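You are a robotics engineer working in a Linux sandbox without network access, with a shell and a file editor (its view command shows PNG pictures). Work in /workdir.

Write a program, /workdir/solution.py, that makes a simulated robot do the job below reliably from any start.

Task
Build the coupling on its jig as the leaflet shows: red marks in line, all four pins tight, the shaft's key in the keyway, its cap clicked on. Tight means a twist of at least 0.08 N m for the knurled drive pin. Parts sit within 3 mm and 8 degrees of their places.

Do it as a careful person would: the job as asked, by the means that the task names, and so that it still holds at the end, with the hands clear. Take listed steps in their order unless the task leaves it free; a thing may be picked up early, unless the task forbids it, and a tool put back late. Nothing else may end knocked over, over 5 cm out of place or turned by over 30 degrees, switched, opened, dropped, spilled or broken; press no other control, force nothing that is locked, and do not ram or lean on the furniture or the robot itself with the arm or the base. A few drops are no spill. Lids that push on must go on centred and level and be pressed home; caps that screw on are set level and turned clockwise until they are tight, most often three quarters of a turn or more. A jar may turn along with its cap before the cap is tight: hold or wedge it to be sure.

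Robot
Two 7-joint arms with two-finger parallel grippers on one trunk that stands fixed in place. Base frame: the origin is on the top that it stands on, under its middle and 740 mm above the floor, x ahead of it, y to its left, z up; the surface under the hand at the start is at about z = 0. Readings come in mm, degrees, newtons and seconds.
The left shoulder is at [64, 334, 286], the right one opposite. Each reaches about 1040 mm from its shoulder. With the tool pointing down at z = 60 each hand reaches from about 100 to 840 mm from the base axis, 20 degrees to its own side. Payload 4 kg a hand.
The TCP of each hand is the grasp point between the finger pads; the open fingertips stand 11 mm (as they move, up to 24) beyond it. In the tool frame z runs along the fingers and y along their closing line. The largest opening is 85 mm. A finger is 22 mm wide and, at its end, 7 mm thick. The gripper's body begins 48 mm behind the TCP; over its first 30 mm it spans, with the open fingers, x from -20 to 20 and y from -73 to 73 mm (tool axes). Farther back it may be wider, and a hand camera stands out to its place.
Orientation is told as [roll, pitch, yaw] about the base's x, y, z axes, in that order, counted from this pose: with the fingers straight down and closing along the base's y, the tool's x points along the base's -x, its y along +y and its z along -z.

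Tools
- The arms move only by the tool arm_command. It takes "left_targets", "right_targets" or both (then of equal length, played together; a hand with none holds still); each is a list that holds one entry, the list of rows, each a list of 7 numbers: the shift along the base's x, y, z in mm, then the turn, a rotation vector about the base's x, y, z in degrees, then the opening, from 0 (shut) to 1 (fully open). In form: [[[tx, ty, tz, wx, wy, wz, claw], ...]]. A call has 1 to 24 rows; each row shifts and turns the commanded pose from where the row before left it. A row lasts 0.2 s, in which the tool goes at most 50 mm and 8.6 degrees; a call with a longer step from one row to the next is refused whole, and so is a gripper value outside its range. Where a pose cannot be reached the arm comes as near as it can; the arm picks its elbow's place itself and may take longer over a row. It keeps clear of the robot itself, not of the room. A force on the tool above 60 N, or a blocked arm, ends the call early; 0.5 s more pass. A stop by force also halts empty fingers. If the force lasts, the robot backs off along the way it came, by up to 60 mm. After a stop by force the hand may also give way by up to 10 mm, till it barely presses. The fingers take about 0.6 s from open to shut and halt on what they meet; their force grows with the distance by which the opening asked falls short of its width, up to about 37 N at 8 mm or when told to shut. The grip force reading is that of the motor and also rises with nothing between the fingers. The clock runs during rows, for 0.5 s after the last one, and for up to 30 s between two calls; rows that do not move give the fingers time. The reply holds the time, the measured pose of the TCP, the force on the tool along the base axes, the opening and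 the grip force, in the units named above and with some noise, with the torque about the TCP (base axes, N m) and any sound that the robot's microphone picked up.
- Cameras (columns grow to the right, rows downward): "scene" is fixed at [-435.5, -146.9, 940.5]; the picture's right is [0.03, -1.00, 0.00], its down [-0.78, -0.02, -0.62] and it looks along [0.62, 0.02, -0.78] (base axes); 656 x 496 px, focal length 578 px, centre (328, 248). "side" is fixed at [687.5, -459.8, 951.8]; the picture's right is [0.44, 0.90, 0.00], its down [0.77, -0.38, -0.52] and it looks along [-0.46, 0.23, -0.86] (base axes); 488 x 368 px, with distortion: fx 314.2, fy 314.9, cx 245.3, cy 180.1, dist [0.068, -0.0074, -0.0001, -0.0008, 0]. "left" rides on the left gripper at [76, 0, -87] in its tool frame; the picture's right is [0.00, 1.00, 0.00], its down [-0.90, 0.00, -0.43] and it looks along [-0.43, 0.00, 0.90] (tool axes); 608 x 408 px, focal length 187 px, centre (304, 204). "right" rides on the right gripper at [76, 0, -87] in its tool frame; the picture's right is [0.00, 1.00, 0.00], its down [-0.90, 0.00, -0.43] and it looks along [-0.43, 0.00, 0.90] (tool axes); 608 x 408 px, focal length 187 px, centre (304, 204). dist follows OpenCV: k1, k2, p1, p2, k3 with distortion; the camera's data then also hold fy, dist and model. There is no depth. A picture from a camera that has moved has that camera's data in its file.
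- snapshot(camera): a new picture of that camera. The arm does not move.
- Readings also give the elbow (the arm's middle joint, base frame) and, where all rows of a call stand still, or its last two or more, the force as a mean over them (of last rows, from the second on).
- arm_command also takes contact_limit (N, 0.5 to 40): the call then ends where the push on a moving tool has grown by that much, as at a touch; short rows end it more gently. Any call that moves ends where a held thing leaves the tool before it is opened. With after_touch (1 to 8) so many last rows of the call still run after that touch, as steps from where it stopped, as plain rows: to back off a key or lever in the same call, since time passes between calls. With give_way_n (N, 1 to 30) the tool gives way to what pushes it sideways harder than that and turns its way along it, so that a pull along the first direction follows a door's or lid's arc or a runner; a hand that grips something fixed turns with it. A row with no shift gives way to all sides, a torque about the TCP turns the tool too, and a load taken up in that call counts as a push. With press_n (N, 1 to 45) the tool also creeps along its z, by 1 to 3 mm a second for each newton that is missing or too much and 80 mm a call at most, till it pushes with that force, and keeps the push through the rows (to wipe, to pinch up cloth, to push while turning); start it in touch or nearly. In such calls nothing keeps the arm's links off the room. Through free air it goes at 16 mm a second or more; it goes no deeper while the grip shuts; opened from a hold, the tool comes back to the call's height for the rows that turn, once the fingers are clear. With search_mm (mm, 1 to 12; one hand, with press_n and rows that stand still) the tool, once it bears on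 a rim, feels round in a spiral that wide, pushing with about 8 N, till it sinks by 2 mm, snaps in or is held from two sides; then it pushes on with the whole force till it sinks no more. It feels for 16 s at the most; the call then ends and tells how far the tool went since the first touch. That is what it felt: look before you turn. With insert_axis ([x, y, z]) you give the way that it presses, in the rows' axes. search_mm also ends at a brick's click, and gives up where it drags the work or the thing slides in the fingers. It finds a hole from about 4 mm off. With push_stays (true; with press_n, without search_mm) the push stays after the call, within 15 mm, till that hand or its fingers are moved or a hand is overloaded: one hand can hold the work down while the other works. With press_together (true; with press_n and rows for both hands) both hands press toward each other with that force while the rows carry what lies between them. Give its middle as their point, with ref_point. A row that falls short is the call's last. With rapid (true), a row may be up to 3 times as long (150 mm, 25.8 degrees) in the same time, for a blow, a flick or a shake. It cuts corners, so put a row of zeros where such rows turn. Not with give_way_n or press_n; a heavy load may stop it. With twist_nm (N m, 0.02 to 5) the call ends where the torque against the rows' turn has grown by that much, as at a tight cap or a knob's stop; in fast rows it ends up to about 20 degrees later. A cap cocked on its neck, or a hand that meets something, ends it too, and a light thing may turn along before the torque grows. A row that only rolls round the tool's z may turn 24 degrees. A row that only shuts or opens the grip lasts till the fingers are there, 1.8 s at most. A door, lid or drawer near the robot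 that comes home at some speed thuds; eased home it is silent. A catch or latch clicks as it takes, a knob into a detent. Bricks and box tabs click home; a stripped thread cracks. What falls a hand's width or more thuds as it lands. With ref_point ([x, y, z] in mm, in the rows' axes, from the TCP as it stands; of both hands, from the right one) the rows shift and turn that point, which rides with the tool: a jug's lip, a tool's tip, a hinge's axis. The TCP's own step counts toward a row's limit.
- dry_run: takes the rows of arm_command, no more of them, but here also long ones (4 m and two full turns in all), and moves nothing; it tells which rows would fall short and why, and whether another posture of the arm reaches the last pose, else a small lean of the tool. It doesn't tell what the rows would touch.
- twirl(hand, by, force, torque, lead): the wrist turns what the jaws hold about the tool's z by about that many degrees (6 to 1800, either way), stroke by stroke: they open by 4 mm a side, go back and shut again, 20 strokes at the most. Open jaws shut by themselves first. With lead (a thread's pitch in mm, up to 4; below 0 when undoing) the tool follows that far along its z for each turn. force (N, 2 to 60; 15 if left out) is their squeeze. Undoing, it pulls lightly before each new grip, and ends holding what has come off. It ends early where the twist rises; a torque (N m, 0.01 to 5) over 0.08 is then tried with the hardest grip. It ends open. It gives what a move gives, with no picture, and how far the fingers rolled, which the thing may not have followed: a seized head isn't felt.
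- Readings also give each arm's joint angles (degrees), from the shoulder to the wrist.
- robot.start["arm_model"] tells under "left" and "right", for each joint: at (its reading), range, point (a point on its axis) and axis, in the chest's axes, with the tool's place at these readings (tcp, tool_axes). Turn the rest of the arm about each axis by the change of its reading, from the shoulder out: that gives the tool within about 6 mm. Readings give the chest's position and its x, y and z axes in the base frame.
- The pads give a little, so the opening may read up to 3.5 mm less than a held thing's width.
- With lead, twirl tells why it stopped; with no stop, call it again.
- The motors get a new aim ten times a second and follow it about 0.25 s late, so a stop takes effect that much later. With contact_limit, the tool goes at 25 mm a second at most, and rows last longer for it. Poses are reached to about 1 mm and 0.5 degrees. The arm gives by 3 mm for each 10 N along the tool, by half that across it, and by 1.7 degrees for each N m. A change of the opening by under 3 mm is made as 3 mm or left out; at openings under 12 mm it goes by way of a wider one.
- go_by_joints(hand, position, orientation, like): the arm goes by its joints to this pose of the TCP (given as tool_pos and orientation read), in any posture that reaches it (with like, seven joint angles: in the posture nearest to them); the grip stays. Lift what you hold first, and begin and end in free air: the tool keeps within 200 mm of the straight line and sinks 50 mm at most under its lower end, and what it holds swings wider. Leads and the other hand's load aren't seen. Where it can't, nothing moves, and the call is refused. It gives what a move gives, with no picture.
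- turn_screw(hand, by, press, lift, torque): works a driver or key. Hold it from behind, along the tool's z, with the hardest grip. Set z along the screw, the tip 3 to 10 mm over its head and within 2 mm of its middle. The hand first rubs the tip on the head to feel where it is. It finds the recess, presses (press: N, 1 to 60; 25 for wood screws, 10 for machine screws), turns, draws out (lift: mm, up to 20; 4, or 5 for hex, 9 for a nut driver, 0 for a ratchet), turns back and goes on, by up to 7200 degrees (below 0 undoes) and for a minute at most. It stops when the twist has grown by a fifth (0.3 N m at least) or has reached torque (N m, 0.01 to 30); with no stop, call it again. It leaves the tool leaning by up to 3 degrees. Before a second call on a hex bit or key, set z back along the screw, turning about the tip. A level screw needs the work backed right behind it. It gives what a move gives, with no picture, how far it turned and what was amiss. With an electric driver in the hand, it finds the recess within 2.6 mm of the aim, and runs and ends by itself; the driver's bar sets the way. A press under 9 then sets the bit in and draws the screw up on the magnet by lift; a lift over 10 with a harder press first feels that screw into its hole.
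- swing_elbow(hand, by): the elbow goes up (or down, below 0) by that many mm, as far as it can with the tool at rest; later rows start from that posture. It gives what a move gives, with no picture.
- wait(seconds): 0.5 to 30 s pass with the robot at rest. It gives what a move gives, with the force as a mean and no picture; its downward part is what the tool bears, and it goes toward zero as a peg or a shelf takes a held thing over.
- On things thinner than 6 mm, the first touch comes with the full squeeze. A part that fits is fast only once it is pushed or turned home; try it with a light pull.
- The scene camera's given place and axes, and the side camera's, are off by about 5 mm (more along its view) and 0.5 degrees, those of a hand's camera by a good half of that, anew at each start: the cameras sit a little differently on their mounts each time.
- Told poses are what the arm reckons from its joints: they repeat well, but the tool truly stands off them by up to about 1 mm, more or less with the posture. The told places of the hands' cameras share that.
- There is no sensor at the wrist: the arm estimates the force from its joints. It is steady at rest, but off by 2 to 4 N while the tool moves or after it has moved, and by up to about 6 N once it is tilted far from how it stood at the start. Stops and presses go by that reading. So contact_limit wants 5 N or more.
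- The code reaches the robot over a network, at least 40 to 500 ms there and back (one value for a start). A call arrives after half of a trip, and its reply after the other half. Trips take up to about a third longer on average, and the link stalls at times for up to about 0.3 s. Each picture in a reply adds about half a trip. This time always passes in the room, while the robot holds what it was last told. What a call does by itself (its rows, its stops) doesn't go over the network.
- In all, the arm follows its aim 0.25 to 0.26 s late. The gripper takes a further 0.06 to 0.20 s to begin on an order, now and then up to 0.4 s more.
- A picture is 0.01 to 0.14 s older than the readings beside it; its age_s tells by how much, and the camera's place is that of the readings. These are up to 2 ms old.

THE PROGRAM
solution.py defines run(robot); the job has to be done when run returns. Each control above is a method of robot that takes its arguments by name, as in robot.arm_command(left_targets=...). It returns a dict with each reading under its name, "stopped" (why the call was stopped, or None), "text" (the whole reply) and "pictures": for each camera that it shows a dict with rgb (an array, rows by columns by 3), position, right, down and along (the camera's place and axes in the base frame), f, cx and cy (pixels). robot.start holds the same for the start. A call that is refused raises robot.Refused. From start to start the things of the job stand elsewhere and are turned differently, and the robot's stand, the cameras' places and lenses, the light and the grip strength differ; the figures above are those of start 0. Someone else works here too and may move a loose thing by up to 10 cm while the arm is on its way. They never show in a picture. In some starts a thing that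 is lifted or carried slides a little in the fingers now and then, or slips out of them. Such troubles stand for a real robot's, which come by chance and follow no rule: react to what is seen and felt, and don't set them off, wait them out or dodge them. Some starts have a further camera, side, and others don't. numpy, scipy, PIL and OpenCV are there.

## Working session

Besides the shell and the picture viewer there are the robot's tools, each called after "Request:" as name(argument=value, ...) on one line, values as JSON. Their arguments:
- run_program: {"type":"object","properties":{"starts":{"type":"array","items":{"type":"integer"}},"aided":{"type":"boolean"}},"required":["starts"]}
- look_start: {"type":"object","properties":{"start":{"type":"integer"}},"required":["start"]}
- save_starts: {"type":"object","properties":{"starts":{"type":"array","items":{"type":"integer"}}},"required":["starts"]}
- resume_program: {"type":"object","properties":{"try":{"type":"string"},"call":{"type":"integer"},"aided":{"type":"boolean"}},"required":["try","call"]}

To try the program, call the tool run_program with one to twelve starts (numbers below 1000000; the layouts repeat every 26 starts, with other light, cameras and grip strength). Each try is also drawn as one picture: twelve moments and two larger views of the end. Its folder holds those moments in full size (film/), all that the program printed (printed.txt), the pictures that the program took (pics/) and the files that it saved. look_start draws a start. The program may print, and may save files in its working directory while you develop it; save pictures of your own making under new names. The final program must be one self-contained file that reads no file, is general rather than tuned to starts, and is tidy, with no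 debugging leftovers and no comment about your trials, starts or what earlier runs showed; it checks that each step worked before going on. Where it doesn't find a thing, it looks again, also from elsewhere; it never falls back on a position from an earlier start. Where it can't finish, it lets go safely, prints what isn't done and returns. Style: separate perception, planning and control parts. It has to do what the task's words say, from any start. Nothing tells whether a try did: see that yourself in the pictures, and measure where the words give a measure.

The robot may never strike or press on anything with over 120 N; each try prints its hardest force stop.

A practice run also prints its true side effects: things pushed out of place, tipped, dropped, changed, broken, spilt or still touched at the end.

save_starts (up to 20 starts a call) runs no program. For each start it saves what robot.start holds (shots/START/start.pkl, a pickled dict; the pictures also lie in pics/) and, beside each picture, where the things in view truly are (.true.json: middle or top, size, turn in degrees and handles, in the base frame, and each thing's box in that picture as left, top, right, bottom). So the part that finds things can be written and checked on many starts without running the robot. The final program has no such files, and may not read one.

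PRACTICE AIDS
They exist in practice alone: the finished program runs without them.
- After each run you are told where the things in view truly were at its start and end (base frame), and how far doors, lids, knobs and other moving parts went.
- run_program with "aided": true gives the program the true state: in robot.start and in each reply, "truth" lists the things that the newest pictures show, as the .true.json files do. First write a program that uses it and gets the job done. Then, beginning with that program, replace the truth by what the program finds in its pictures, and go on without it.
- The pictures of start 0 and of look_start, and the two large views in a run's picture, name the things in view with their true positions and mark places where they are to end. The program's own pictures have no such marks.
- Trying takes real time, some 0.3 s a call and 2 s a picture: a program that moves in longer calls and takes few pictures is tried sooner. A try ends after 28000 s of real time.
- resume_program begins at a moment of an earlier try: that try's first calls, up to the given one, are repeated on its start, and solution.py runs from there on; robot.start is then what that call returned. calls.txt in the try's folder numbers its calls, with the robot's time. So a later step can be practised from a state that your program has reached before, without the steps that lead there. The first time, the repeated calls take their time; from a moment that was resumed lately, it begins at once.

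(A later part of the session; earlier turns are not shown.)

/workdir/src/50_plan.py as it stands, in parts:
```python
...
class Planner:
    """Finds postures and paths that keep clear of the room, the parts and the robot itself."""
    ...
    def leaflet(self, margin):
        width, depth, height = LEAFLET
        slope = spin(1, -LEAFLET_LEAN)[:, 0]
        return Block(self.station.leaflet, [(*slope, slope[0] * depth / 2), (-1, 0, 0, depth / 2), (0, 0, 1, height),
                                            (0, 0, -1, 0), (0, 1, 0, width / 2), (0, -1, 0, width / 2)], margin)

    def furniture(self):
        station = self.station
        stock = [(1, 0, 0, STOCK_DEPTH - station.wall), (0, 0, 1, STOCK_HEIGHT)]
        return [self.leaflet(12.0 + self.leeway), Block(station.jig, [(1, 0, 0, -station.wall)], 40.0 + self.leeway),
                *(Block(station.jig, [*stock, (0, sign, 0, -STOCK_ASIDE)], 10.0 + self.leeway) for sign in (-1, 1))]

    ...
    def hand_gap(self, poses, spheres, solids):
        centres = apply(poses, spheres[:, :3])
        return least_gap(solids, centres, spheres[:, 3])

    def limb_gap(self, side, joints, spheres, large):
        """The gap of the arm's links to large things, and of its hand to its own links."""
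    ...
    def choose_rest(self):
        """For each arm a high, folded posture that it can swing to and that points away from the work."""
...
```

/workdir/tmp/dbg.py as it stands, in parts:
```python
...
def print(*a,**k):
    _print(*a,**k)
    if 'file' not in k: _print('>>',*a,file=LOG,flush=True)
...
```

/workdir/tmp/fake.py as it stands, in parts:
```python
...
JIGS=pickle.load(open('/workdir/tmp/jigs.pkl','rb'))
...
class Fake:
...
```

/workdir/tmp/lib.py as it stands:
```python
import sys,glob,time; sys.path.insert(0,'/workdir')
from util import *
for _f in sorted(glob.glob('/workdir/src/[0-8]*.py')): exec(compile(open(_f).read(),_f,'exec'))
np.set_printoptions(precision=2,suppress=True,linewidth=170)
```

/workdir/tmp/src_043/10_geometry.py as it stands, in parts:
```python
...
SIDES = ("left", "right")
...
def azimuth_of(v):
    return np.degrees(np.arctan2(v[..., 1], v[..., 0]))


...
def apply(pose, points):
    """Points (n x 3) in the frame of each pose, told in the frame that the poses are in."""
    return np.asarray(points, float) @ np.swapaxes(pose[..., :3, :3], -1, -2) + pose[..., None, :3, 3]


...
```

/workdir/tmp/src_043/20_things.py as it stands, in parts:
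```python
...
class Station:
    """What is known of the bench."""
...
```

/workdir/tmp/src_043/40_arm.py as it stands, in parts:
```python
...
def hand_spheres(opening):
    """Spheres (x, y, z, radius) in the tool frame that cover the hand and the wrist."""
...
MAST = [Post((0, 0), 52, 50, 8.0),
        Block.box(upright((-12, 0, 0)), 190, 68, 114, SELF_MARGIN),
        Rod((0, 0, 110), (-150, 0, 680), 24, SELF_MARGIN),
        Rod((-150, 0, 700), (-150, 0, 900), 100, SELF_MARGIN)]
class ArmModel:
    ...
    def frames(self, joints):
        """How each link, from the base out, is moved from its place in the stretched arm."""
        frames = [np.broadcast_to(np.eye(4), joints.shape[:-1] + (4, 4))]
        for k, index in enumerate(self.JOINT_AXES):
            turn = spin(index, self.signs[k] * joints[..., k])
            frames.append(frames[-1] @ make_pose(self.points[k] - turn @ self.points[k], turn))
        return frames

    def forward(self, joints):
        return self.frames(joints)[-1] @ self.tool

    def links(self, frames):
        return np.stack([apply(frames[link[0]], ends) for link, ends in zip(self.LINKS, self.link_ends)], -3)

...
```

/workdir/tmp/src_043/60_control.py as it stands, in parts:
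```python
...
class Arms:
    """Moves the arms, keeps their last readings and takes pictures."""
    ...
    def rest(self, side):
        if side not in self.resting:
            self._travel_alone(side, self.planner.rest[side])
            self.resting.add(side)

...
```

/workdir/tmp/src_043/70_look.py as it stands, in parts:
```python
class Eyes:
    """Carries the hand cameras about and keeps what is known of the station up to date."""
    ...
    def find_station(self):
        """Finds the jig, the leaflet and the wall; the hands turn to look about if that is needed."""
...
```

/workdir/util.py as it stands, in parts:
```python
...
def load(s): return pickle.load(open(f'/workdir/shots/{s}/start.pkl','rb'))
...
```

```bash
cd /workdir && cat util.py | head -30; grep -n "def find_back_wall" -A32 src/*.py; cat > tmp/t93.py <<'EOF'
exec(open('/workdir/tmp/fake.py').read())
for n in (45,97):
    R=Fake(n);st=Station();pl=Planner(R.start,st);ar=Arms(R,pl);ey=Eyes(ar)
    ey.find_station();print(n,st.jig[:3,3],azimuth_of(st.jig[:3,0]),st.leaflet[:3,3],azimuth_of(st.leaflet[:3,0]),st.wall)
    JIGS[n]=st.jig,st.leaflet
    pl.choose_rest();print(pl.joints,pl.rest)
    for side in SIDES:
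        m=pl.models[side];print(side,'base in jig',apply(np.linalg.inv(st.jig),[m.base]),m.forward(pl.joints[side])[:3,3])
        for q in (pl.joints[side],pl.rest[side]):
            sp=hand_spheres(85.)
            print('  limb',[round(float(pl.limb_gap(side,q,sp,[s]))) for s in pl.furniture()+MAST],'hand',[round(float(pl.hand_gap(m.forward(q)[None],sp,[s])[0])) for s in pl.furniture()+MAST])
            print('  links to wall',(apply(np.linalg.inv(st.jig),m.links(m.frames(q)).reshape(-1,3))[:,0].reshape(-1,2).min(1)+st.wall-m.link_radii).round())
pickle.dump(JIGS,open('/workdir/tmp/jigs.pkl','wb'))
print({n:(JIGS[n][0][:2,3].round(),round(azimuth_of(JIGS[n][0][:3,0]))) for n in sorted(JIGS) if n<26})
EOF
python3 tmp/t93.py
```

```text
import pickle, numpy as np, cv2, json
from PIL import Image
def load(s): return pickle.load(open(f'/workdir/shots/{s}/start.pkl','rb'))
def truth(s):
    out=[]
    import glob
    for f in glob.glob(f'/workdir/shots/{s}/pics/*.true.json'):
        for t in json.load(open(f))['things']:
            if not any(o['name']==t['name'] and o['centre']==t['centre'] for o in out): out.append(t)
    return out
def save(im,name,scale=1):
    if scale!=1: im=cv2.resize(im,None,fx=scale,fy=scale,interpolation=cv2.INTER_CUBIC)
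    Image.fromarray(im).save(name)
from scipy.spatial.transform import Rotation as Rot
R0=np.diag([-1.,1,-1])
def ori(o): return Rot.from_euler('xyz',o,degrees=True).as_matrix()@R0
def proj(p,X):
    X=np.asarray(X,float)-p['position']; z=X@p['along']; x=X@p['right']/z; y=X@p['down']/z
    if 'dist' in p:
        k=p['dist'];r2=x*x+y*y;s=1+k[0]*r2+k[1]*r2*r2; x=x*s;y=y*s
    return np.stack([p['f']*x+p['cx'],p.get('fy',p['f'])*y+p['cy']],-1)
def ortho(p,O,U,V,ur,vr,res=0.25,grid=20):
    u=np.arange(ur[0],ur[1],res);v=np.arange(vr[0],vr[1],res)
    X=np.asarray(O,float)+u[None,:,None]*np.asarray(U,float)+v[:,None,None]*np.asarray(V,float)
    uv=(proj(p,X)-0.5).astype(np.float32)
    im=cv2.remap(p['rgb'],uv[...,0],uv[...,1],cv2.INTER_CUBIC)
    if grid:
        g=im.copy()
        for a in range(int(np.ceil(ur[0]/grid))*grid,ur[1],grid):
            x=int((a-ur[0])/res);cv2.line(g,(x,0),(x,len(v)),(0,255,0),1);cv2.putText(im,str(a),(x+1,10),0,.35,(255,0,0),1)
src/30_vision.py:200:def find_back_wall(views, jig):
src/30_vision.py-201-    """How far behind the jig the bench ends."""
src/30_vision.py-202-    top = TopView(views, apply(jig, [(-300, 0, 0)])[0], 800, 6)
src/30_vision.py-203-    behind = -(top.cells - jig[:3, 3]) @ jig[:3, 0]
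src/30_vision.py-204-    beside = np.abs((top.cells - jig[:3, 3]) @ jig[:3, 1])
src/30_vision.py-205-    cells = behind[(top.layer(0.0, "bench") > 0.4) & (beside < 600) & (behind > 0)]
src/30_vision.py-206-    counts, edges = np.histogram(cells, np.arange(0, 900, 12))
src/30_vision.py-207-    return float(edges[np.argmax(counts < 8)])
src/30_vision.py-208-
45 [ 364. -104.    0.] -89.0 [483.11 207.96   0.  ] -99.5 528.0
{'left': array([-103.2,  -27.7,  -88.1,  112.6,  -29.4,   71. , -154.1]), 'right': array([-42.3,  38.4, -70.5,  90.9,  36.9,  77.2, 147.1])} {'left': array([150.,   8.,   0.,  72.,   0., 100.,   0.]), 'right': array([-110.,    8.,   -0.,   72.,   -0.,  100.,   -0.])}
left base in jig [[-439.34 -296.38    0.  ]] [363.75 255.11 240.31]Traceback (most recent call last):
  File "/workdir/tmp/t93.py", line 11, in <module>
    print('  limb',[round(float(pl.limb_gap(side,q,sp,[s]))) for s in pl.furniture()+MAST],'hand',[round(float(pl.hand_gap(m.forward(q)[None],sp,[s])[0])) for s in pl.furniture()+MAST])
                                ~~~~~~~~~~~^^^^^^^^^^^^^^^
  File "/workdir/src/50_plan.py", line 120, in limb_gap
    gap = np.minimum(least_gap(large, centres, radii), (centres[..., 2] - radii).min(-1) - 80.0)
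                     ~~~~~~~~~^^^^^^^^^^^^^^^^^^^^^^^
  File "/workdir/src/40_arm.py", line 87, in least_gap
    return each_gap(solids, centres, radii, cap).min(0, initial=cap)
           ~~~~~~~~^^^^^^^^^^^^^^^^^^^^^^^^^^^^^
  File "/workdir/src/40_arm.py", line 82, in each_gap
    gap[near] = np.minimum(cap, (solid.gap(centres[near]) - radii).min(-1))
    ~~~^^^^^^
TypeError: 'numpy.float64' object does not support item assignment
```

View /workdir/shots/45/pics/000_scene.png

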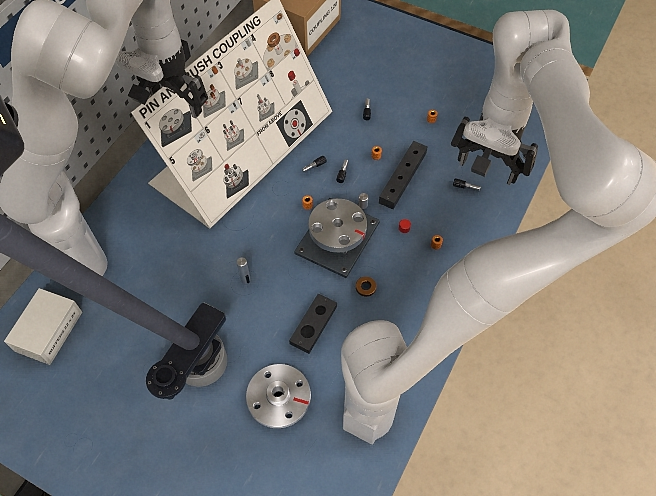

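```bash
cd /workdir && sed -i 's/pl.limb_gap(side,q,sp,\[s\]))/pl.limb_gap(side,q[None],sp,[s])[0])/' tmp/t93.py && cat >> tmp/t93.py <<'EOF'
S=load(45);print({k:v for k,v in S.items() if k not in('pictures','arm_model','text')})
ims=[cv2.resize(S['pictures'][c]['rgb'][...,:3],(608,408)) for c in ('left','side')]
cv2.imwrite('/workdir/tmp/o.png',np.hstack(ims)[...,::-1])
EOF
python3 tmp/t93.py
```

```text
45 [ 364. -104.    0.] -89.0 [483.11 207.96   0.  ] -99.5 528.0
{'left': array([-103.2,  -27.7,  -88.1,  112.6,  -29.4,   71. , -154.1]), 'right': array([-42.3,  38.4, -70.5,  90.9,  36.9,  77.2, 147.1])} {'left': array([150.,   8.,   0.,  72.,   0., 100.,   0.]), 'right': array([-110.,    8.,   -0.,   72.,   -0.,  100.,   -0.])}
left base in jig [[-439.34 -296.38    0.  ]] [363.75 255.11 240.31]
  limb [40, 16, 40, 40, 40, 40, 40, 40] hand [-41, 40, 40, 40, 40, 40, 40, 40]
  links to wall [ 42.  34.  56. 129. 215. 182. 149. 110.]
  limb [40, 8, 40, 40, 40, 40, 40, 7] hand [40, 40, 40, 40, 40, 40, 40, 25]
  links to wall [ 42.  19.  66.  66.  48.  64. 163. 210.]
right base in jig [[ 220.56 -307.9     0.  ]] [ 499.62 -338.61  244.38]
  limb [40, 40, 40, 40, 40, 40, 40, 40] hand [40, 40, 40, 40, 40, 40, 40, 40]
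  links to wall [702. 683. 732. 790. 861. 796. 722. 709.]
  limb [40, 40, 40, 40, 40, 40, 40, 40] hand [40, 40, 40, 40, 40, 40, 40, 40]
  links to wall [ 702.  687.  693.  722.  742.  781.  926. 1045.]
97 [ 370. -100.    0.] -89.0 [481.11 207.96   0.  ] -100.50000000000001 540.0
{'left': array([ -91.5,  -14.7,  -83. ,   89.9,  -14.6,   91.7, -172. ]), 'right': array([-37.8,  32.3, -58.2,  91.1,  28.4,  72.6, 154.8])} {'left': array([155.,   8.,   0.,  72.,   0., 100.,   0.]), 'right': array([-110.,    8.,   -0.,   72.,   -0.,  100.,   -0.])}
left base in jig [[-435.24 -302.45    0.  ]] [364.84 255.53 390.34]
  limb [40, 23, 40, 40, 40, 40, 40, 40] hand [40, 40, 40, 40, 40, 40, 40, 40]
  links to wall [ 58.  55.  63. 105. 142. 159. 162. 123.]
  limb [40, 18, 40, 40, 40, 40, 40, 39] hand [40, 40, 40, 40, 40, 40, 40, 40]
  links to wall [ 58.  35.  80.  80.  58.  74. 161. 196.]
right base in jig [[ 224.65 -313.97    0.  ]] [ 499.34 -338.47  244.15]
  limb [40, 40, 40, 40, 40, 40, 40, 40] hand [40, 40, 40, 40, 40, 40, 40, 40]
  links to wall [718. 698. 748. 790. 835. 795. 736. 724.]
  limb [40, 40, 40, 40, 40, 40, 40, 40] hand [40, 40, 40, 40, 40, 40, 40, 40]
  links to wall [ 718.  703.  709.  738.  758.  797.  942. 1061.]
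{0: (array([ 254., -194.]), -135), 1: (array([192.,  84.]), -180), 2: (array([202., 126.]), -180), 3: (array([ 338., -262.]), -136), 4: (array([ 252., -224.]), -180), 5: (array([ 328., -260.]), -136), 6: (array([254., 278.]), -180), 7: (array([ 256., -214.]), -180), 8: (array([ 246., -222.]), -180), 9: (array([ 336., -264.]), -135), 10: (array([ 266., -188.]), -135), 11: (array([200., 234.]), -178), 12: (array([ 334., -262.]), -135), 13: (array([ 334., -262.]), -135), 14: (array([184., 184.]), 169), 15: (array([ 198., -170.]), 179), 16: (array([ 334., -268.]), -135), 17: (array([196., 130.]), 178), 18: (array([ 334., -266.]), -135), 20: (array([248.,  80.]), -179), 21: (array([ 258., -260.]), -135), 22: (array([148., 176.]), 178), 23: (array([ 334., -264.]), -136), 24: (array([250., 180.]), -180), 25: (array([ 336., -264.]), -136)}
{'stopped': None, 'time_s': 0.0, 'left_tool_pos': [363.5, 255.1, 240.3], 'left_orientation': [0.0, 0.1, -0.1], 'left_wrist_force': [0.0, 0.0, 0.0], 'left_ft_torque': [0.0, 0.0, 0.0], 'left_grip_width': 85.1, 'left_grasp_force': 0.1, 'left_joint angles': [-103.2, -27.7, -88.1, 112.6, -29.4, 71.0, -154.1], 'left_elbow': [94.8, 132.0, 655.9], 'right_tool_pos': [499.5, -338.7, 244.4], 'right_orientation': [0.0, -0.1, -0.1], 'right_wrist_force': [0.0, 0.0, 0.0], 'right_ft_torque': [0.0, 0.0, 0.0], 'right_grip_width': 85.1, 'right_grasp_force': 0.0, 'right_joint angles': [-42.3, 38.4, -70.5, 90.9, 36.9, 77.2, 147.1], 'right_elbow': [243.2, -510.1, 618.9], 'chest position': [0.0, 0.1, 285.7], 'chest axes': [[1.0, 0.0, 0.0], [0.0, 1.0, 0.0], [0.0, 0.0, 1.0]]}
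```

View /workdir/tmp/o.png

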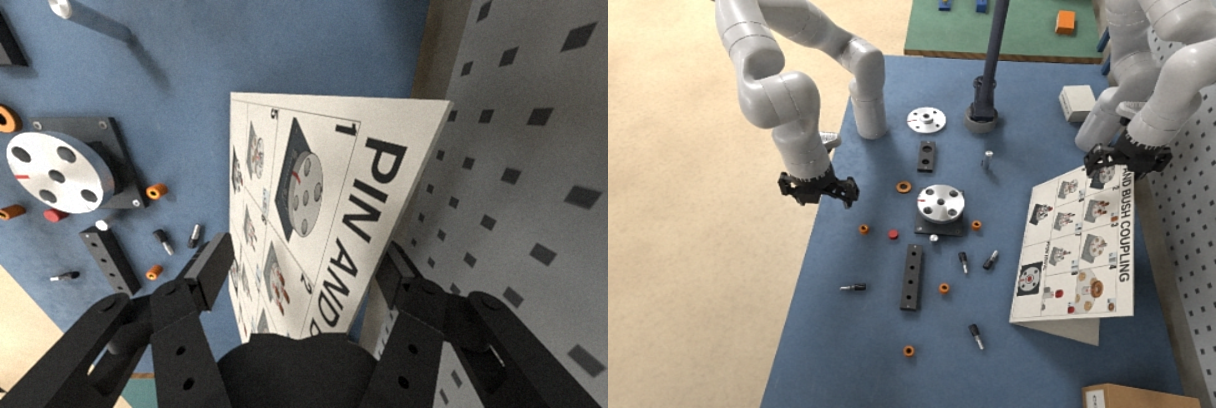

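```bash
cd /workdir && wc -l src/* && cat src/50_plan.py
```

```text
     6 src/00_doc.py
    97 src/10_geometry.py
   175 src/20_things.py
   208 src/30_vision.py
   143 src/35_edges.py
   137 src/36_parts.py
   188 src/37_strays.py
   188 src/40_arm.py
   213 src/50_plan.py
   131 src/52_path.py
   327 src/55_grasp.py
   136 src/60_control.py
   242 src/70_look.py
   334 src/80_job.py
  2525 total

def part_solids(part, margin=2.0):
    if 6.0 < part.tilt < 174.0 and part.kind.length > part.kind.radius:
        return [Rod(part.point(z0 + min(r, (z1 - z0) / 2) / 2), part.point(z1 - min(r, (z1 - z0) / 2) / 2), r, margin)
                for r, z0, z1 in part.kind.profile]
    rise = np.sin(np.radians(part.tilt))
    return [Post(part.middle, r, max(part.point(z0)[2], part.point(z1)[2]) + r * rise, margin)
            for r, z0, z1 in part.kind.profile]


def part_spheres(kind, in_hand):
    """Spheres in the tool frame that cover a held part."""
    spheres = []
    for radius, z0, z1 in kind.profile:
        if radius > z1 - z0:
            spheres += [(*p, 9.0) for r in (radius - 7, radius / 2) for p in circle(r, (z0 + z1) / 2, int(r / 2.5) + 3)]
        else:
            spheres += [(0, 0, z, radius + 1) for z in np.linspace(z0 + radius / 2, z1 - radius / 2, 4)]
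    spheres = np.array(spheres, float)
    return np.column_stack([apply(in_hand, spheres[:, :3]), spheres[:, 3]])


@dataclass
class Reach:
    """One way for an arm to do something: the tool poses in turn, and the posture at the first."""
    side: str
    poses: np.ndarray
    joints: np.ndarray
    cost: float
    index: int


class Planner:
    """Finds postures and paths that keep clear of the room, the parts and the robot itself."""

    POSTURES = grid([0, -20, 20, -42, 42, -65, 65], [0, 1], [0, 1])
    FOLDS = ((-28, 100), (-20, 90), (-10, 80), (8, 72))  # shoulder and elbow angles that keep the hand high and near
    ROOMY = 20.0  # a gap beyond this is as good as any

    def __init__(self, start, station):
        self.station = station
        self.models = {side: ArmModel(start, side) for side in SIDES}
        self.joints = {side: np.array(start[f"{side}_joint angles"], float) for side in SIDES}
        self.camera_place = {side: apply(np.linalg.inv(self.models[side].forward(self.joints[side])),
                                         [start["pictures"][side]["position"]])[0] for side in SIDES}
        self.columns = [Post(model.base, 47, 330, 10.0) for model in self.models.values()]
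        self.rest = {}
        self.leeway = 0.0  # more room for the furniture, once an arm has touched something
        self.touches = []  # the places of parts that a hand was stopped short of
        self.random = np.random.default_rng(0)

    # ---- obstacles

    def leaflet(self, margin):
        width, depth, height = LEAFLET
        slope = spin(1, -LEAFLET_LEAN)[:, 0]
        return Block(self.station.leaflet, [(*slope, slope[0] * depth / 2), (-1, 0, 0, depth / 2), (0, 0, 1, height),
                                            (0, 0, -1, 0), (0, 1, 0, width / 2), (0, -1, 0, width / 2)], margin)

    def furniture(self):
        station = self.station
        stock = [(1, 0, 0, STOCK_DEPTH - station.wall), (0, 0, 1, STOCK_HEIGHT)]
        return [self.leaflet(12.0 + self.leeway), Block(station.jig, [(1, 0, 0, -station.wall)], 40.0 + self.leeway),
                *(Block(station.jig, [*stock, (0, sign, 0, -STOCK_ASIDE)], 10.0 + self.leeway) for sign in (-1, 1))]

    def known_solids(self, without=(), wider=0.0):
        jig = self.station.jig
        solids = [Post(jig[:3, 3], FLANGE_RADIUS, JIG_TOP, 1.0 + wider)]
        solids += [Post(bolt, 6.0, 14.0, 1.0 + wider) for bolt in apply(jig, PLATE_BOLTS)]
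        solids += [Block.box(jig @ upright((x, y, 0)), *size, 1.5 + wider) for x, y, *size in (JIG_PLATE, *RACKS)]
        return solids + [s for part in self.station.parts if part not in without for s in part_solids(part, 2.0 + wider)]

    def bench_solids(self, without=(), wider=0.0):
        """What is known to stand on the bench, and the room that parts still to be found may take up."""
        unknown = [HEADROOM, Post(self.station.jig[:3, 3], FLANGE_RADIUS, self.station.coupling_top()[2] + 25.0, 4.0)]
        return self.known_solids(without, wider) + ([] if self.station.surveyed else unknown)

    def solids_round(self, part):
        """What a hand has to miss on its way to a part: the more widely, the more often one was stopped short of it."""
        return self.bench_solids([part], 3.0 * sum(np.linalg.norm(place - part.middle) < 15.0 for place in self.touches))

    def arm_solids(self, side, joints):
        model = self.models[side]
        frames = model.frames(joints)
        rods = [Rod(a, b, r, SELF_MARGIN) for (a, b), r in zip(model.links(frames), model.link_radii)]
        wrist, palm, left, right = apply(frames[-1] @ model.tool, [(0, 0, -300), (25, 0, -130), (0, 45, -20), (0, -45, -20)])
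        return rods + [Rod(palm, end, r, SELF_MARGIN) for end, r in ((wrist, 55), (left, 60), (right, 60), (palm, 90))]

    def large_solids(self, side, other_at_rest=True):
        other = other_side(side)
        joints = self.rest[other] if other_at_rest and other in self.rest else self.joints[other]
        return self.furniture() + MAST + self.arm_solids(other, joints)

    def robot_spheres(self, hands):
        """Spheres that cover the whole robot as it stands, to tell what it hides in a picture."""
        pole = MAST[2]
        spheres = [(*p, 24) for p in np.linspace(pole.a, pole.b, 30)] + [(0, 0, 12, 52), (0, 0, 60, 45)]
        spheres += [(*p, 16) for p in grid(np.linspace(-92, 68, 9), [-19, 0, 19], [103])]
        for side, model in self.models.items():
            frames, hand = model.frames(self.joints[side]), hands[side]
            spheres += [(*p, r) for ends, r in zip(model.links(frames), model.link_radii) for p in np.linspace(*ends, 8)]
            spheres += list(np.column_stack([apply(frames[-1] @ model.tool, hand[:, :3]), hand[:, 3]]))
        return np.array(spheres)

    # ---- gaps

    def hand_gap(self, poses, spheres, solids):
        centres = apply(poses, spheres[:, :3])
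        return least_gap(solids, centres, spheres[:, 3])

    def limb_gap(self, side, joints, spheres, large):
        """The gap of the arm's links to large things, and of its hand to its own links."""
        model = self.models[side]
        frames = model.frames(joints)
        ends = model.links(frames)
        shares = np.linspace(0, 1, 4)[:, None]
        centres = ends[..., 2:, None, 0, :] * (1 - shares) + ends[..., 2:, None, 1, :] * shares
        radii = np.repeat(model.link_radii[2:], len(shares))
        centres = centres.reshape(joints.shape[:-1] + (len(radii), 3))
        gap = np.minimum(least_gap(large, centres, radii), (centres[..., 2] - radii).min(-1) - 80.0)
        hand = apply(frames[-1] @ model.tool, spheres[:, :3])
        for k in range(4):
            own = segment_gap(hand, ends[..., k, None, 0, :], ends[..., k, None, 1, :]) - spheres[:, 3]
            gap = np.minimum(gap, own.min(-1) - model.link_radii[k] - SELF_MARGIN)
        return gap

    # ---- postures

    def reach(self, side, poses, spheres, solids, costs=0.0, limit=40, carried_from=None):
        """Ways to pass the tool poses of each row (n x k x 4 x 4) in one posture, the best first.

        spheres holds the hand's spheres for each of the k poses; carried_from, the postures that a load comes from."""
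        model, large = self.models[side], self.large_solids(side)
        wrists = poses[..., :3, 3] - model.hand * poses[..., :3, 2]
        span = np.linalg.norm(wrists - model.shoulder, axis=-1)
        rows = np.flatnonzero(((span > 245) & (span < model.upper + model.fore - 4)).all(-1))
        costs = np.broadcast_to(costs, len(poses))
        origins = np.broadcast_to(self.joints[side] if carried_from is None else carried_from, (len(poses), 7))
        toll = 1 / 250 if carried_from is None else 1 / 60
        gaps = np.full((len(solids + large) + 1, len(rows)), self.ROOMY)
        for k in reversed(range(poses.shape[1])):
            centres = apply(poses[rows, k], spheres[k][:, :3])
            gaps = np.minimum(gaps, each_gap([FLOOR, *solids, *large], centres, spheres[k][:, 3], self.ROOMY))
            rows, gaps = rows[gaps.min(0) >= 0], gaps[:, gaps.min(0) >= 0]
        costs = costs[rows] + ((1 - gaps[1:] / self.ROOMY) ** 4 + ramp(gaps[1:], 3.0, 0.0)).sum(0)
        order = np.argsort(costs, kind="stable")
        found = []
        for first in range(0, len(order), 60):
            batch = order[first:first + 60]
            joints, cost = self._postures(side, poses[rows[batch]], spheres[-1], large, origins[rows[batch]], toll)
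            found += [Reach(side, poses[rows[b]], q, c + costs[b], rows[b])
                      for b, q, c in zip(batch, joints, cost) if np.isfinite(c)]
            if len(found) >= limit:
                break
        return sorted(found, key=lambda way: way.cost)

    def _postures(self, side, poses, spheres, large, origins, toll):
        model, count = self.models[side], len(self.POSTURES)
        options = np.tile(self.POSTURES, (len(poses), 1))
        row = np.repeat(np.arange(len(poses)), count)
        first, ok = model.inverse(poses[row, 0], *options.T)
        cost = (options[:, 0] / 45) ** 2 + 0.5 * options[:, 1] + 0.3 * options[:, 2]
        cost += toll * np.abs((first - origins[row]) * [1, 1, 1, 1, 1, 1, 0.5]).max(-1)
        alive = np.flatnonzero(ok)
        joints = first[alive]
        for k in range(poses.shape[1]):
            if k:
                joints, ok = model.follow(joints, poses[row[alive], k])
                alive, joints = alive[ok], joints[ok]
            room = np.minimum(model.joint_room(joints) + 4.0 * (joints[:, 3] > 130), np.abs(joints[:, 5]) - 6.0)
            room = np.minimum(room, np.minimum(joints[:, 3] - 6.0, model.joint_room(joints) * 3))
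            alive, joints, room = alive[room > 6], joints[room > 6], room[room > 6]
            gap = self.limb_gap(side, joints, spheres, large)
            cost[alive] += (np.maximum(0, 1 - room / 25) ** 2 * 2 + np.maximum(0, 1 - gap / 40) ** 2 * 2) / poses.shape[1]
            alive, joints = alive[gap >= 0], joints[gap >= 0]
        total = np.full(len(row), np.inf)
        total[alive] = cost[alive]
        best = total.reshape(-1, count).argmin(-1) + count * np.arange(len(poses))
        return first[best], total[best]

    def viewpoint(self, side, target, aim, spheres, heading=None, lean=0.0):
        """The best pose from which the target lies at the aim, a point of the tool frame; or None."""
        options = grid(np.arange(0, 360, 15), np.arange(-45, 61, 15))
        poses = tool_pose((0, 0, 0), *options.T)
        poses[:, :3, 3] = target - apply(poses, [aim])[:, 0]
        costs = ((options[:, 1] - lean) / 20) ** 2
        if heading is not None:
            costs += (wrap(options[:, 0] - heading) / 30) ** 2
        eyes = apply(poses, [self.camera_place[side]])
        lines = eyes + np.linspace(0, 0.95, 12)[:, None] * (target - eyes)
        blockers = [self.leaflet(12.0), *MAST, *self.columns]
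        costs += 6.0 * (least_gap(blockers, lines, np.zeros(12)) < -5)
        ways = self.reach(side, poses[:, None], [spheres], self.bench_solids() + [HEADROOM], costs, limit=12)
        return ways[0] if ways else None

    def choose_rest(self):
        """For each arm a high, folded posture that it can swing to and that points away from the work."""
        spheres, large = hand_spheres(FULL_OPENING), self.furniture() + MAST
        for side, model in self.models.items():
            swings = np.arange(-160, 161, 5.0)
            joints = np.array([[[swing, lean, 0, bend, 0, 100, 0] for swing in swings]
                               for lean, bend in self.FOLDS]) * model.signs
            tool = model.forward(joints)
            gap = np.minimum(self.limb_gap(side, joints, spheres, large), self.hand_gap(tool, spheres, large))
            blocked = np.cumsum(gap < self.ROOMY, axis=1)
            now = np.argmin(np.abs(joints[0, :, 0] - self.joints[side][0]))
            free = (blocked == blocked[:, now, None]) & (gap >= self.ROOMY)
            elbow = model.links(model.frames(joints))[..., 4, 0, :]
            intrusion = sum(np.exp(-np.linalg.norm((point - busy)[..., :2], axis=-1) / 200)
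                            for point in (tool[..., :3, 3], elbow)
                            for busy in (self.station.jig[:3, 3], self.models[other_side(side)].base))
            score = 10 * free + gap / 400 - intrusion - np.abs(swings - swings[now]) / 1500
            self.rest[side] = joints[np.unravel_index(np.argmax(score), score.shape)]
```

```bash
cd /workdir && cat src/52_path.py && cat src/40_arm.py
```

```text
class PathSearch:
    """Finds straight joint moves that lead an arm to a posture, with a load kept low and over the open bench."""

    STOP_COST = 20.0  # a stop on the way counts as so many degrees of joint motion
    LEG_HEIGHTS = (14.0, 14.0, 14.0, 25.0, 42.0, 60.0, 80.0, 105.0)

    def __init__(self, planner, side, start, goal, hand, load, clearance):
        self.planner, self.side, self.model = planner, side, planner.models[side]
        self.ends = np.array([start, goal])
        self.load, self.spheres, self.clearance = load, np.vstack([hand, load]), clearance
        self.large = planner.large_solids(side, other_at_rest=False)
        self.solids = planner.bench_solids() + self.large + [FLOOR]
        self.end_tools = self.model.forward(self.ends)
        self.end_gaps = np.minimum(self._gaps(self.ends, self.end_tools), 10.0)

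    def find(self):
        """The postures to go to in turn, or None."""
        if not len(self.load) and np.isfinite(self._leg_costs(self.ends[:1], self.ends[1:])[0]):
            return self._in_short_legs(self.ends)
        for spread, count, lowered in ((12.0, 80, 600), (25.0, 200, 150), (45.0, 400, 0)):
            vias = [self._scattered(count, spread), *map(self._withdrawn, self.ends)]
            if len(self.load) and lowered:
                vias.append(self._lowered(lowered, 4.0 * spread))
            vias = np.vstack(vias)
            vias = vias[(self.model.joint_room(vias) > 6) & (np.abs(vias[:, 5]) > 12) & (vias[:, 3] > 15)]
            route = self._cheapest_route(np.vstack([self.ends, vias[self._clear(vias)]]))
            if route is not None:
                return self._in_short_legs(route)
        return None

    def _gaps(self, joints, tools):
        """For each posture the hand's gap to each solid, and last the gap of the arm's links."""
        gaps = each_gap(self.solids, apply(tools, self.spheres[:, :3]), self.spheres[:, 3], self.clearance + 10.0)
        return np.stack([*gaps, self.planner.limb_gap(self.side, joints, self.spheres, self.large)], -1)

    def _clear(self, joints):
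        """Whether postures keep the clearance; near its ends a path needs no more from a solid than these have."""
        tools = self.model.forward(joints)
        away = np.linalg.norm(tools[..., None, :3, 3] - self.end_tools[:, :3, 3], axis=-1)
        needed = np.minimum(self.clearance, (self.end_gaps - 3.0 + 0.12 * away[..., None]).min(-2))
        return (self._gaps(joints, tools) >= needed).all(-1) & (tools[..., 2, 2] < -0.05)

    def _load_place(self, tools):
        """Where the load's middle is over the bench, with the height of its lowest point."""
        centres = apply(tools, self.load[:, :3])
        return np.concatenate([centres[..., :2].mean(-2), (centres[..., 2:] - self.load[:, 3:]).min(-2)], -1)

    def _hazard(self, joints):
        """How bad it would be if the load fell from each posture; 1 for an empty hand."""
        if not len(self.load):
            return np.ones(joints.shape[:-1])
        place, station = self._load_place(self.model.forward(joints)), self.planner.station
        to_jig, to_mast = (np.linalg.norm(place[..., :2] - centre, axis=-1) for centre in (station.jig[:2, 3], 0.0))
        nooks = ramp(to_jig, 130.0, 60.0) + ramp(to_mast, 190.0, 100.0)
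        return np.maximum(place[..., 2] / 15.0, 1.0) + 5.0 * nooks + 10.0 * station.brink(place)

    def _lengths(self, a, b):
        shifts = self.model.forward(a)[..., :3, 3] - self.model.forward(b)[..., :3, 3]
        return self.STOP_COST + np.abs(a - b).max(-1) + 0.2 * np.linalg.norm(shifts, axis=-1)

    def _leg_costs(self, a, b):
        ok = np.ones(len(a), bool)
        steps = np.abs((b - a) * [1, 1, 1, 1, 0.6, 0.6, 0.3]).max(-1) / 1.0 + 2
        for most in (5, 15, 400):
            if ok.any():
                ok[ok] = self._clear(np.linspace(a[ok], b[ok], int(min(most, steps[ok].max())))).all(0)
        return np.where(ok, self._lengths(a, b) * self._hazard(np.linspace(a, b, 7)).mean(0), np.inf)

    def _cheapest_route(self, nodes):
        """Searches on guessed costs, and works out the true ones only for the legs that look best."""
        hazard = self._hazard(nodes)
        costs = self._lengths(nodes[:, None], nodes[None]) * (hazard[:, None] + hazard) / 2
        known = np.eye(len(nodes), dtype=bool)
        for turn in range(40):
            if turn == 39:
                costs[~known] = np.inf
            (outward, inward), (_, onward) = dijkstra(costs, indices=[0, 1], return_predecessors=True)
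            if not np.isfinite(inward[0]):
                return None
            route = [0]
            while route[-1] != 1:
                route.append(onward[route[-1]])
            if known[route[:-1], route[1:]].all():
                return nodes[route]
            through = np.where(known, np.inf, outward[:, None] + costs + inward)
            a, b = np.unravel_index(np.argsort(through, axis=None)[:60], through.shape)
            costs[a, b] = costs[b, a] = self._leg_costs(nodes[a], nodes[b])
            known[a, b] = known[b, a] = True

    def _between(self, count):
        shares = self.planner.random.choice([0.0, 0.25, 0.5, 0.75, 1.0, 1.0], (count, 1))
        return shares, self.ends[0] + shares * (self.ends[1] - self.ends[0])

    def _scattered(self, count, spread):
        _, joints = self._between(count)
        return joints + self.planner.random.normal(0, spread, joints.shape) * [1, 0.7, 0.7, 0.7, 0.5, 0.7, 0.5]

    def _lowered(self, count, spread):
        """Postures about the direct way that hold the load a little over the bench or over what stands on it."""
        random, (first, last) = self.planner.random, self._load_place(self.end_tools)
        shares, joints = self._between(count)
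        places = first + np.clip(shares + random.normal(0, 0.3, shares.shape), 0, 1) * (last - first)
        places += random.normal(0, 1, places.shape) * spread * random.choice([0.1, 1.0, 1.7], shares.shape)
        places[:, 2] = random.choice([*self.LEG_HEIGHTS, first[2], last[2], last[2]], len(places))
        tools = self.model.forward(joints)
        for share in (0.5, 1.0):
            joints, ok = self.model.follow(joints, shifted(tools, share * (places - self._load_place(tools))))
        return joints[ok]

    def _withdrawn(self, joints):
        """Postures near this one with the tool raised or the arm folded."""
        postures = [[joints[0], lean, 0, bend, 0, np.copysign(100, joints[5]), joints[6]] for lean, bend in Planner.FOLDS]
        pose = self.model.forward(joints)
        for height in (25, 50, 75, 100, 150, 200, 250, 300):
            joints, ok = self.model.follow(joints, shifted(pose, height * UP))
            postures += [joints] if ok else []
        return np.array(postures)

    def _in_short_legs(self, postures):
        """Splits legs until each keeps near its chord, as go_by_joints demands."""
        legs = []
        for a, b in zip(postures, postures[1:]):
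            places = self.model.forward(np.linspace(a, b, 13))[:, :3, 3]
            sink = places[[0, -1], 2].min() - places[:, 2].min()
            if sink > 25 or segment_gap(places, places[0], places[-1]).max() > 110:
                legs += self._in_short_legs([a, (a + b) / 2, b])
            elif np.abs(b - a).max() > 0.2:
                legs.append(b)
        return legs

# ======================================================================================
# Planning: the robot's shape and kinematics, obstacles, paths and grasps
# ======================================================================================

FINGER_HALF_WIDTH = 11.0
FULL_OPENING = 85.0


def fingertip_reach(opening):
    """How far the fingertips stand beyond the TCP; the fingers ride on parallel links."""
    return np.sqrt(56.8 ** 2 - (opening / 2 - 5.5) ** 2) - 32.2


def hand_spheres(opening):
    """Spheres (x, y, z, radius) in the tool frame that cover the hand and the wrist."""
    tip, jaw = fingertip_reach(opening), opening / 2
    spheres = [(0, 0, -112, 40), (0, 0, -150, 41), (0, 0, -190, 39), (0, 0, -230, 39), (0, 0, -270, 44),
               (84, 0, -103, 24), (55, 0, -118, 12), (-45, 0, -92, 20), (-45, 0, -117, 20)]
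    for s in (-1, 1):
        spheres += [(x, s * (jaw + y), tip - 1, 1) for x in (-10, -3.5, 3.5, 10) for y in (1, 6)]
        spheres += [(x, s * (jaw + 3.5), tip - back, 3.8) for x in (-7.5, 0, 7.5) for back in (5, 12, 19)]
        spheres += [(x, s * (jaw + 5.5), tip - back, 5.5) for x in (-5.5, 5.5) for back in (27, 35)]
        spheres += [(0, s * (jaw + 16), tip - 52, 15), (0, s * (jaw / 2 + 36), tip / 2 - 62, 17),
                    (0, s * 55, -75, 19), (0, s * 18, -70, 22), (62, s * 24, -152, 26)]
    return np.array(spheres, float)


class Block:
    """A convex obstacle, given by its faces as (outward normal, offset) in the frame of a pose."""

    def __init__(self, pose, faces, margin):
        faces = np.array(faces, float)
        self.normals = faces[:, :3] @ pose[:3, :3].T
        self.offsets = faces[:, 3] + self.normals @ pose[:3, 3] + margin

    @classmethod
    def box(cls, pose, length, width, height, margin):
        return cls(pose, [(1, 0, 0, length / 2), (-1, 0, 0, length / 2), (0, 1, 0, width / 2),
                          (0, -1, 0, width / 2), (0, 0, 1, height)], margin)

    def gap(self, points):
        return (points @ self.normals.T - self.offsets).max(-1)


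class Post:
    """An upright cylinder."""

    def __init__(self, centre, radius, top, margin):
        self.centre, self.radius, self.top = np.array(centre[:2], float), radius + margin, top + margin

    def gap(self, points):
        side = np.hypot(points[..., 0] - self.centre[0], points[..., 1] - self.centre[1]) - self.radius
        above = points[..., 2] - self.top
        return np.where((side > 0) & (above > 0), np.hypot(side, above), np.maximum(side, above))


def segment_gap(points, a, b):
    along = b - a
    t = ((points - a) * along).sum(-1) / np.maximum((along * along).sum(-1), 1e-9)
    return np.linalg.norm(points - a - np.clip(t, 0, 1)[..., None] * along, axis=-1)


class Rod:
    """A cylinder with round ends."""

    def __init__(self, a, b, radius, margin):
        self.a, self.b, self.radius = np.array(a, float), np.array(b, float), radius + margin

    def gap(self, points):
        return segment_gap(points, self.a, self.b) - self.radius


def each_gap(solids, centres, radii, cap):
    """For each solid its smallest gap, up to the cap, to each set of spheres (... x n x 3)."""
    gaps = np.full((len(solids), *centres.shape[:-2]), float(cap))
    middle = centres.mean(-2)
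    extent = (np.linalg.norm(centres - middle[..., None, :], axis=-1) + radii).max(-1)
    for gap, solid in zip(gaps, solids):
        near = solid.gap(middle) - extent < cap
        if near.any():
            gap[near] = np.minimum(cap, (solid.gap(centres[near]) - radii).min(-1))
    return gaps


def least_gap(solids, centres, radii, cap=40.0):
    return each_gap(solids, centres, radii, cap).min(0, initial=cap)


FLOOR = Block(np.eye(4), [(0, 0, 1, 0)], 0.5)
HEADROOM = Block(np.eye(4), [(0, 0, 1, SHAFT.length)], 4.0)  # no loose part stands higher
SELF_MARGIN = 15.0
MAST = [Post((0, 0), 52, 50, 8.0),
        Block.box(upright((-12, 0, 0)), 190, 68, 114, SELF_MARGIN),
        Rod((0, 0, 110), (-150, 0, 680), 24, SELF_MARGIN),
        Rod((-150, 0, 700), (-150, 0, 900), 100, SELF_MARGIN)]


class ArmModel:
    """Kinematics and rough shape of one arm; all methods take many postures at once."""

    JOINT_AXES = (2, 1, 2, 1, 2, 1, 2)
    # Links as (joints before it, both ends as (sideways, up) in the stretched arm, radius).
    LINKS = ((0, (0, 0), (0, 200), 47), (1, (-22, 286), (32, 286), 50), (2, (32, 300), (12, 470), 46),
             (3, (12, 470), (32, 690), 46), (3, (-22, 706), (32, 706), 50), (4, (-20, 720), (0, 880), 42),
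             (5, (0, 880), (-15, 1010), 37), (5, (-20, 1021), (20, 1021), 40))

    def __init__(self, start, side):
        model = start["arm_model"][side]
        chest = make_pose(start["chest position"], np.array(start["chest axes"], float).T)
        carry, self.points, self.signs = chest, [], []
        for axis, point, at, index in zip(model["axis"], model["point"], model["at"], self.JOINT_AXES):
            self.points.append(apply(carry, [point])[0])
            self.signs.append(np.sign((carry[:3, :3] @ axis)[index]))
            back = Rotation.from_rotvec(-at * unit(axis), degrees=True).as_matrix()
            carry = carry @ make_pose(point - back @ point, back)
        self.points, self.signs = np.array(self.points), np.array(self.signs)
        self.tool = carry @ make_pose(model["tcp"], np.array(model["tool_axes"], float).T)
        self.tool[:3, :3] = np.round(self.tool[:3, :3])
        self.low, self.high = np.array(model["range"], float).T
        self.base = np.array([*self.points[0, :2], 0.0])
        self.shoulder = self.base + UP * self.points[1, 2]
        self.upper, self.fore, self.hand = np.diff([*self.points[[1, 3, 5], 2], self.tool[2, 3]])
        outward = np.sign(self.points[2, 1] - self.points[0, 1])
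        self.link_ends = np.array([[self.base + (0, outward * y, z) for y, z in ends] for _, *ends, _ in self.LINKS])
        self.link_radii = np.array([link[3] for link in self.LINKS], float)

    def frames(self, joints):
        """How each link, from the base out, is moved from its place in the stretched arm."""
        frames = [np.broadcast_to(np.eye(4), joints.shape[:-1] + (4, 4))]
        for k, index in enumerate(self.JOINT_AXES):
            turn = spin(index, self.signs[k] * joints[..., k])
            frames.append(frames[-1] @ make_pose(self.points[k] - turn @ self.points[k], turn))
        return frames

    def forward(self, joints):
        return self.frames(joints)[-1] @ self.tool

    def links(self, frames):
        return np.stack([apply(frames[link[0]], ends) for link, ends in zip(self.LINKS, self.link_ends)], -3)

    def joint_room(self, joints):
        return np.minimum(joints - self.low, self.high - joints).min(-1)

    def inverse(self, poses, swivel, shoulder_flip, wrist_flip):
        """Joint angles for tool poses with the elbow swung by swivel, and whether they reach them."""
        aim = poses[..., :3, 3] - self.hand * poses[..., :3, 2]
        for _ in range(4):
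            joints = self._inverse_without_offsets(aim, poses[..., :3, :3], swivel, shoulder_flip, wrist_flip)
            miss = poses[..., :3, 3] - self.forward(joints)[..., :3, 3]
            aim = aim + miss
        return joints, np.linalg.norm(miss, axis=-1) < 1.5

    def _inverse_without_offsets(self, wrist, axes, swivel, shoulder_flip, wrist_flip):
        span = np.linalg.norm(wrist - self.shoulder, axis=-1, keepdims=True)
        out = (wrist - self.shoulder) / span
        span = np.clip(span, self.upper - self.fore + 1, self.upper + self.fore - 1)
        along = (self.upper ** 2 - self.fore ** 2 + span ** 2) / (2 * span)
        high = unit(UP - out * out[..., 2:])
        swivel = np.radians(swivel)[..., None]
        upper = along * out + np.sqrt(self.upper ** 2 - along ** 2) * (
            np.cos(swivel) * high + np.sin(swivel) * np.cross(out, high))
        fore = unit(span * out - upper)
        a1 = azimuth_of(upper) + 180.0 * shoulder_flip
        a2 = np.degrees(np.arccos(np.clip(upper[..., 2] / self.upper, -1, 1))) * (1 - 2 * shoulder_flip)
        frame = spin(2, a1) @ spin(1, a2)
        local = np.einsum("...ji,...j->...i", frame, fore)
        a3, a4 = azimuth_of(local), np.degrees(np.arccos(np.clip(local[..., 2], -1, 1)))
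        rest = np.swapaxes(frame @ spin(2, a3) @ spin(1, a4), -1, -2) @ axes @ self.tool[:3, :3].T
        a5 = azimuth_of(rest[..., 2]) + 180.0 * wrist_flip
        a6 = np.degrees(np.arccos(np.clip(rest[..., 2, 2], -1, 1))) * (1 - 2 * wrist_flip)
        a7 = np.degrees(np.arctan2(rest[..., 2, 1], -rest[..., 2, 0])) + 180.0 * wrist_flip
        return wrap(np.stack([a1, a2, a3, a4, a5, a6, a7], -1) * self.signs)

    def follow(self, joints, poses):
        """The postures that the arm passes as its tool goes to the poses with least joint motion."""
        for _ in range(5):
            frames = self.frames(joints)
            tool = frames[-1] @ self.tool
            axes = np.stack([s * f[..., :3, i] for f, i, s in zip(frames, self.JOINT_AXES, self.signs)], -2)
            pivots = np.stack([apply(f, [p])[..., 0, :] for f, p in zip(frames, self.points)], -2)
            jacobian = np.concatenate([np.cross(axes, tool[..., None, :3, 3] - pivots) / 300.0, axes], -1)
            turn = 0.5 * np.cross(tool[..., :3, :3], poses[..., :3, :3], axis=-2).sum(-1)
            miss = np.concatenate([(poses[..., :3, 3] - tool[..., :3, 3]) / 300.0, turn], -1)
            normal = np.swapaxes(jacobian, -1, -2) @ jacobian + 1e-4 * np.eye(6)
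            joints = joints + np.degrees(jacobian @ np.linalg.solve(normal, miss[..., None]))[..., 0]
        return joints, np.linalg.norm(miss, axis=-1) < 0.003
```

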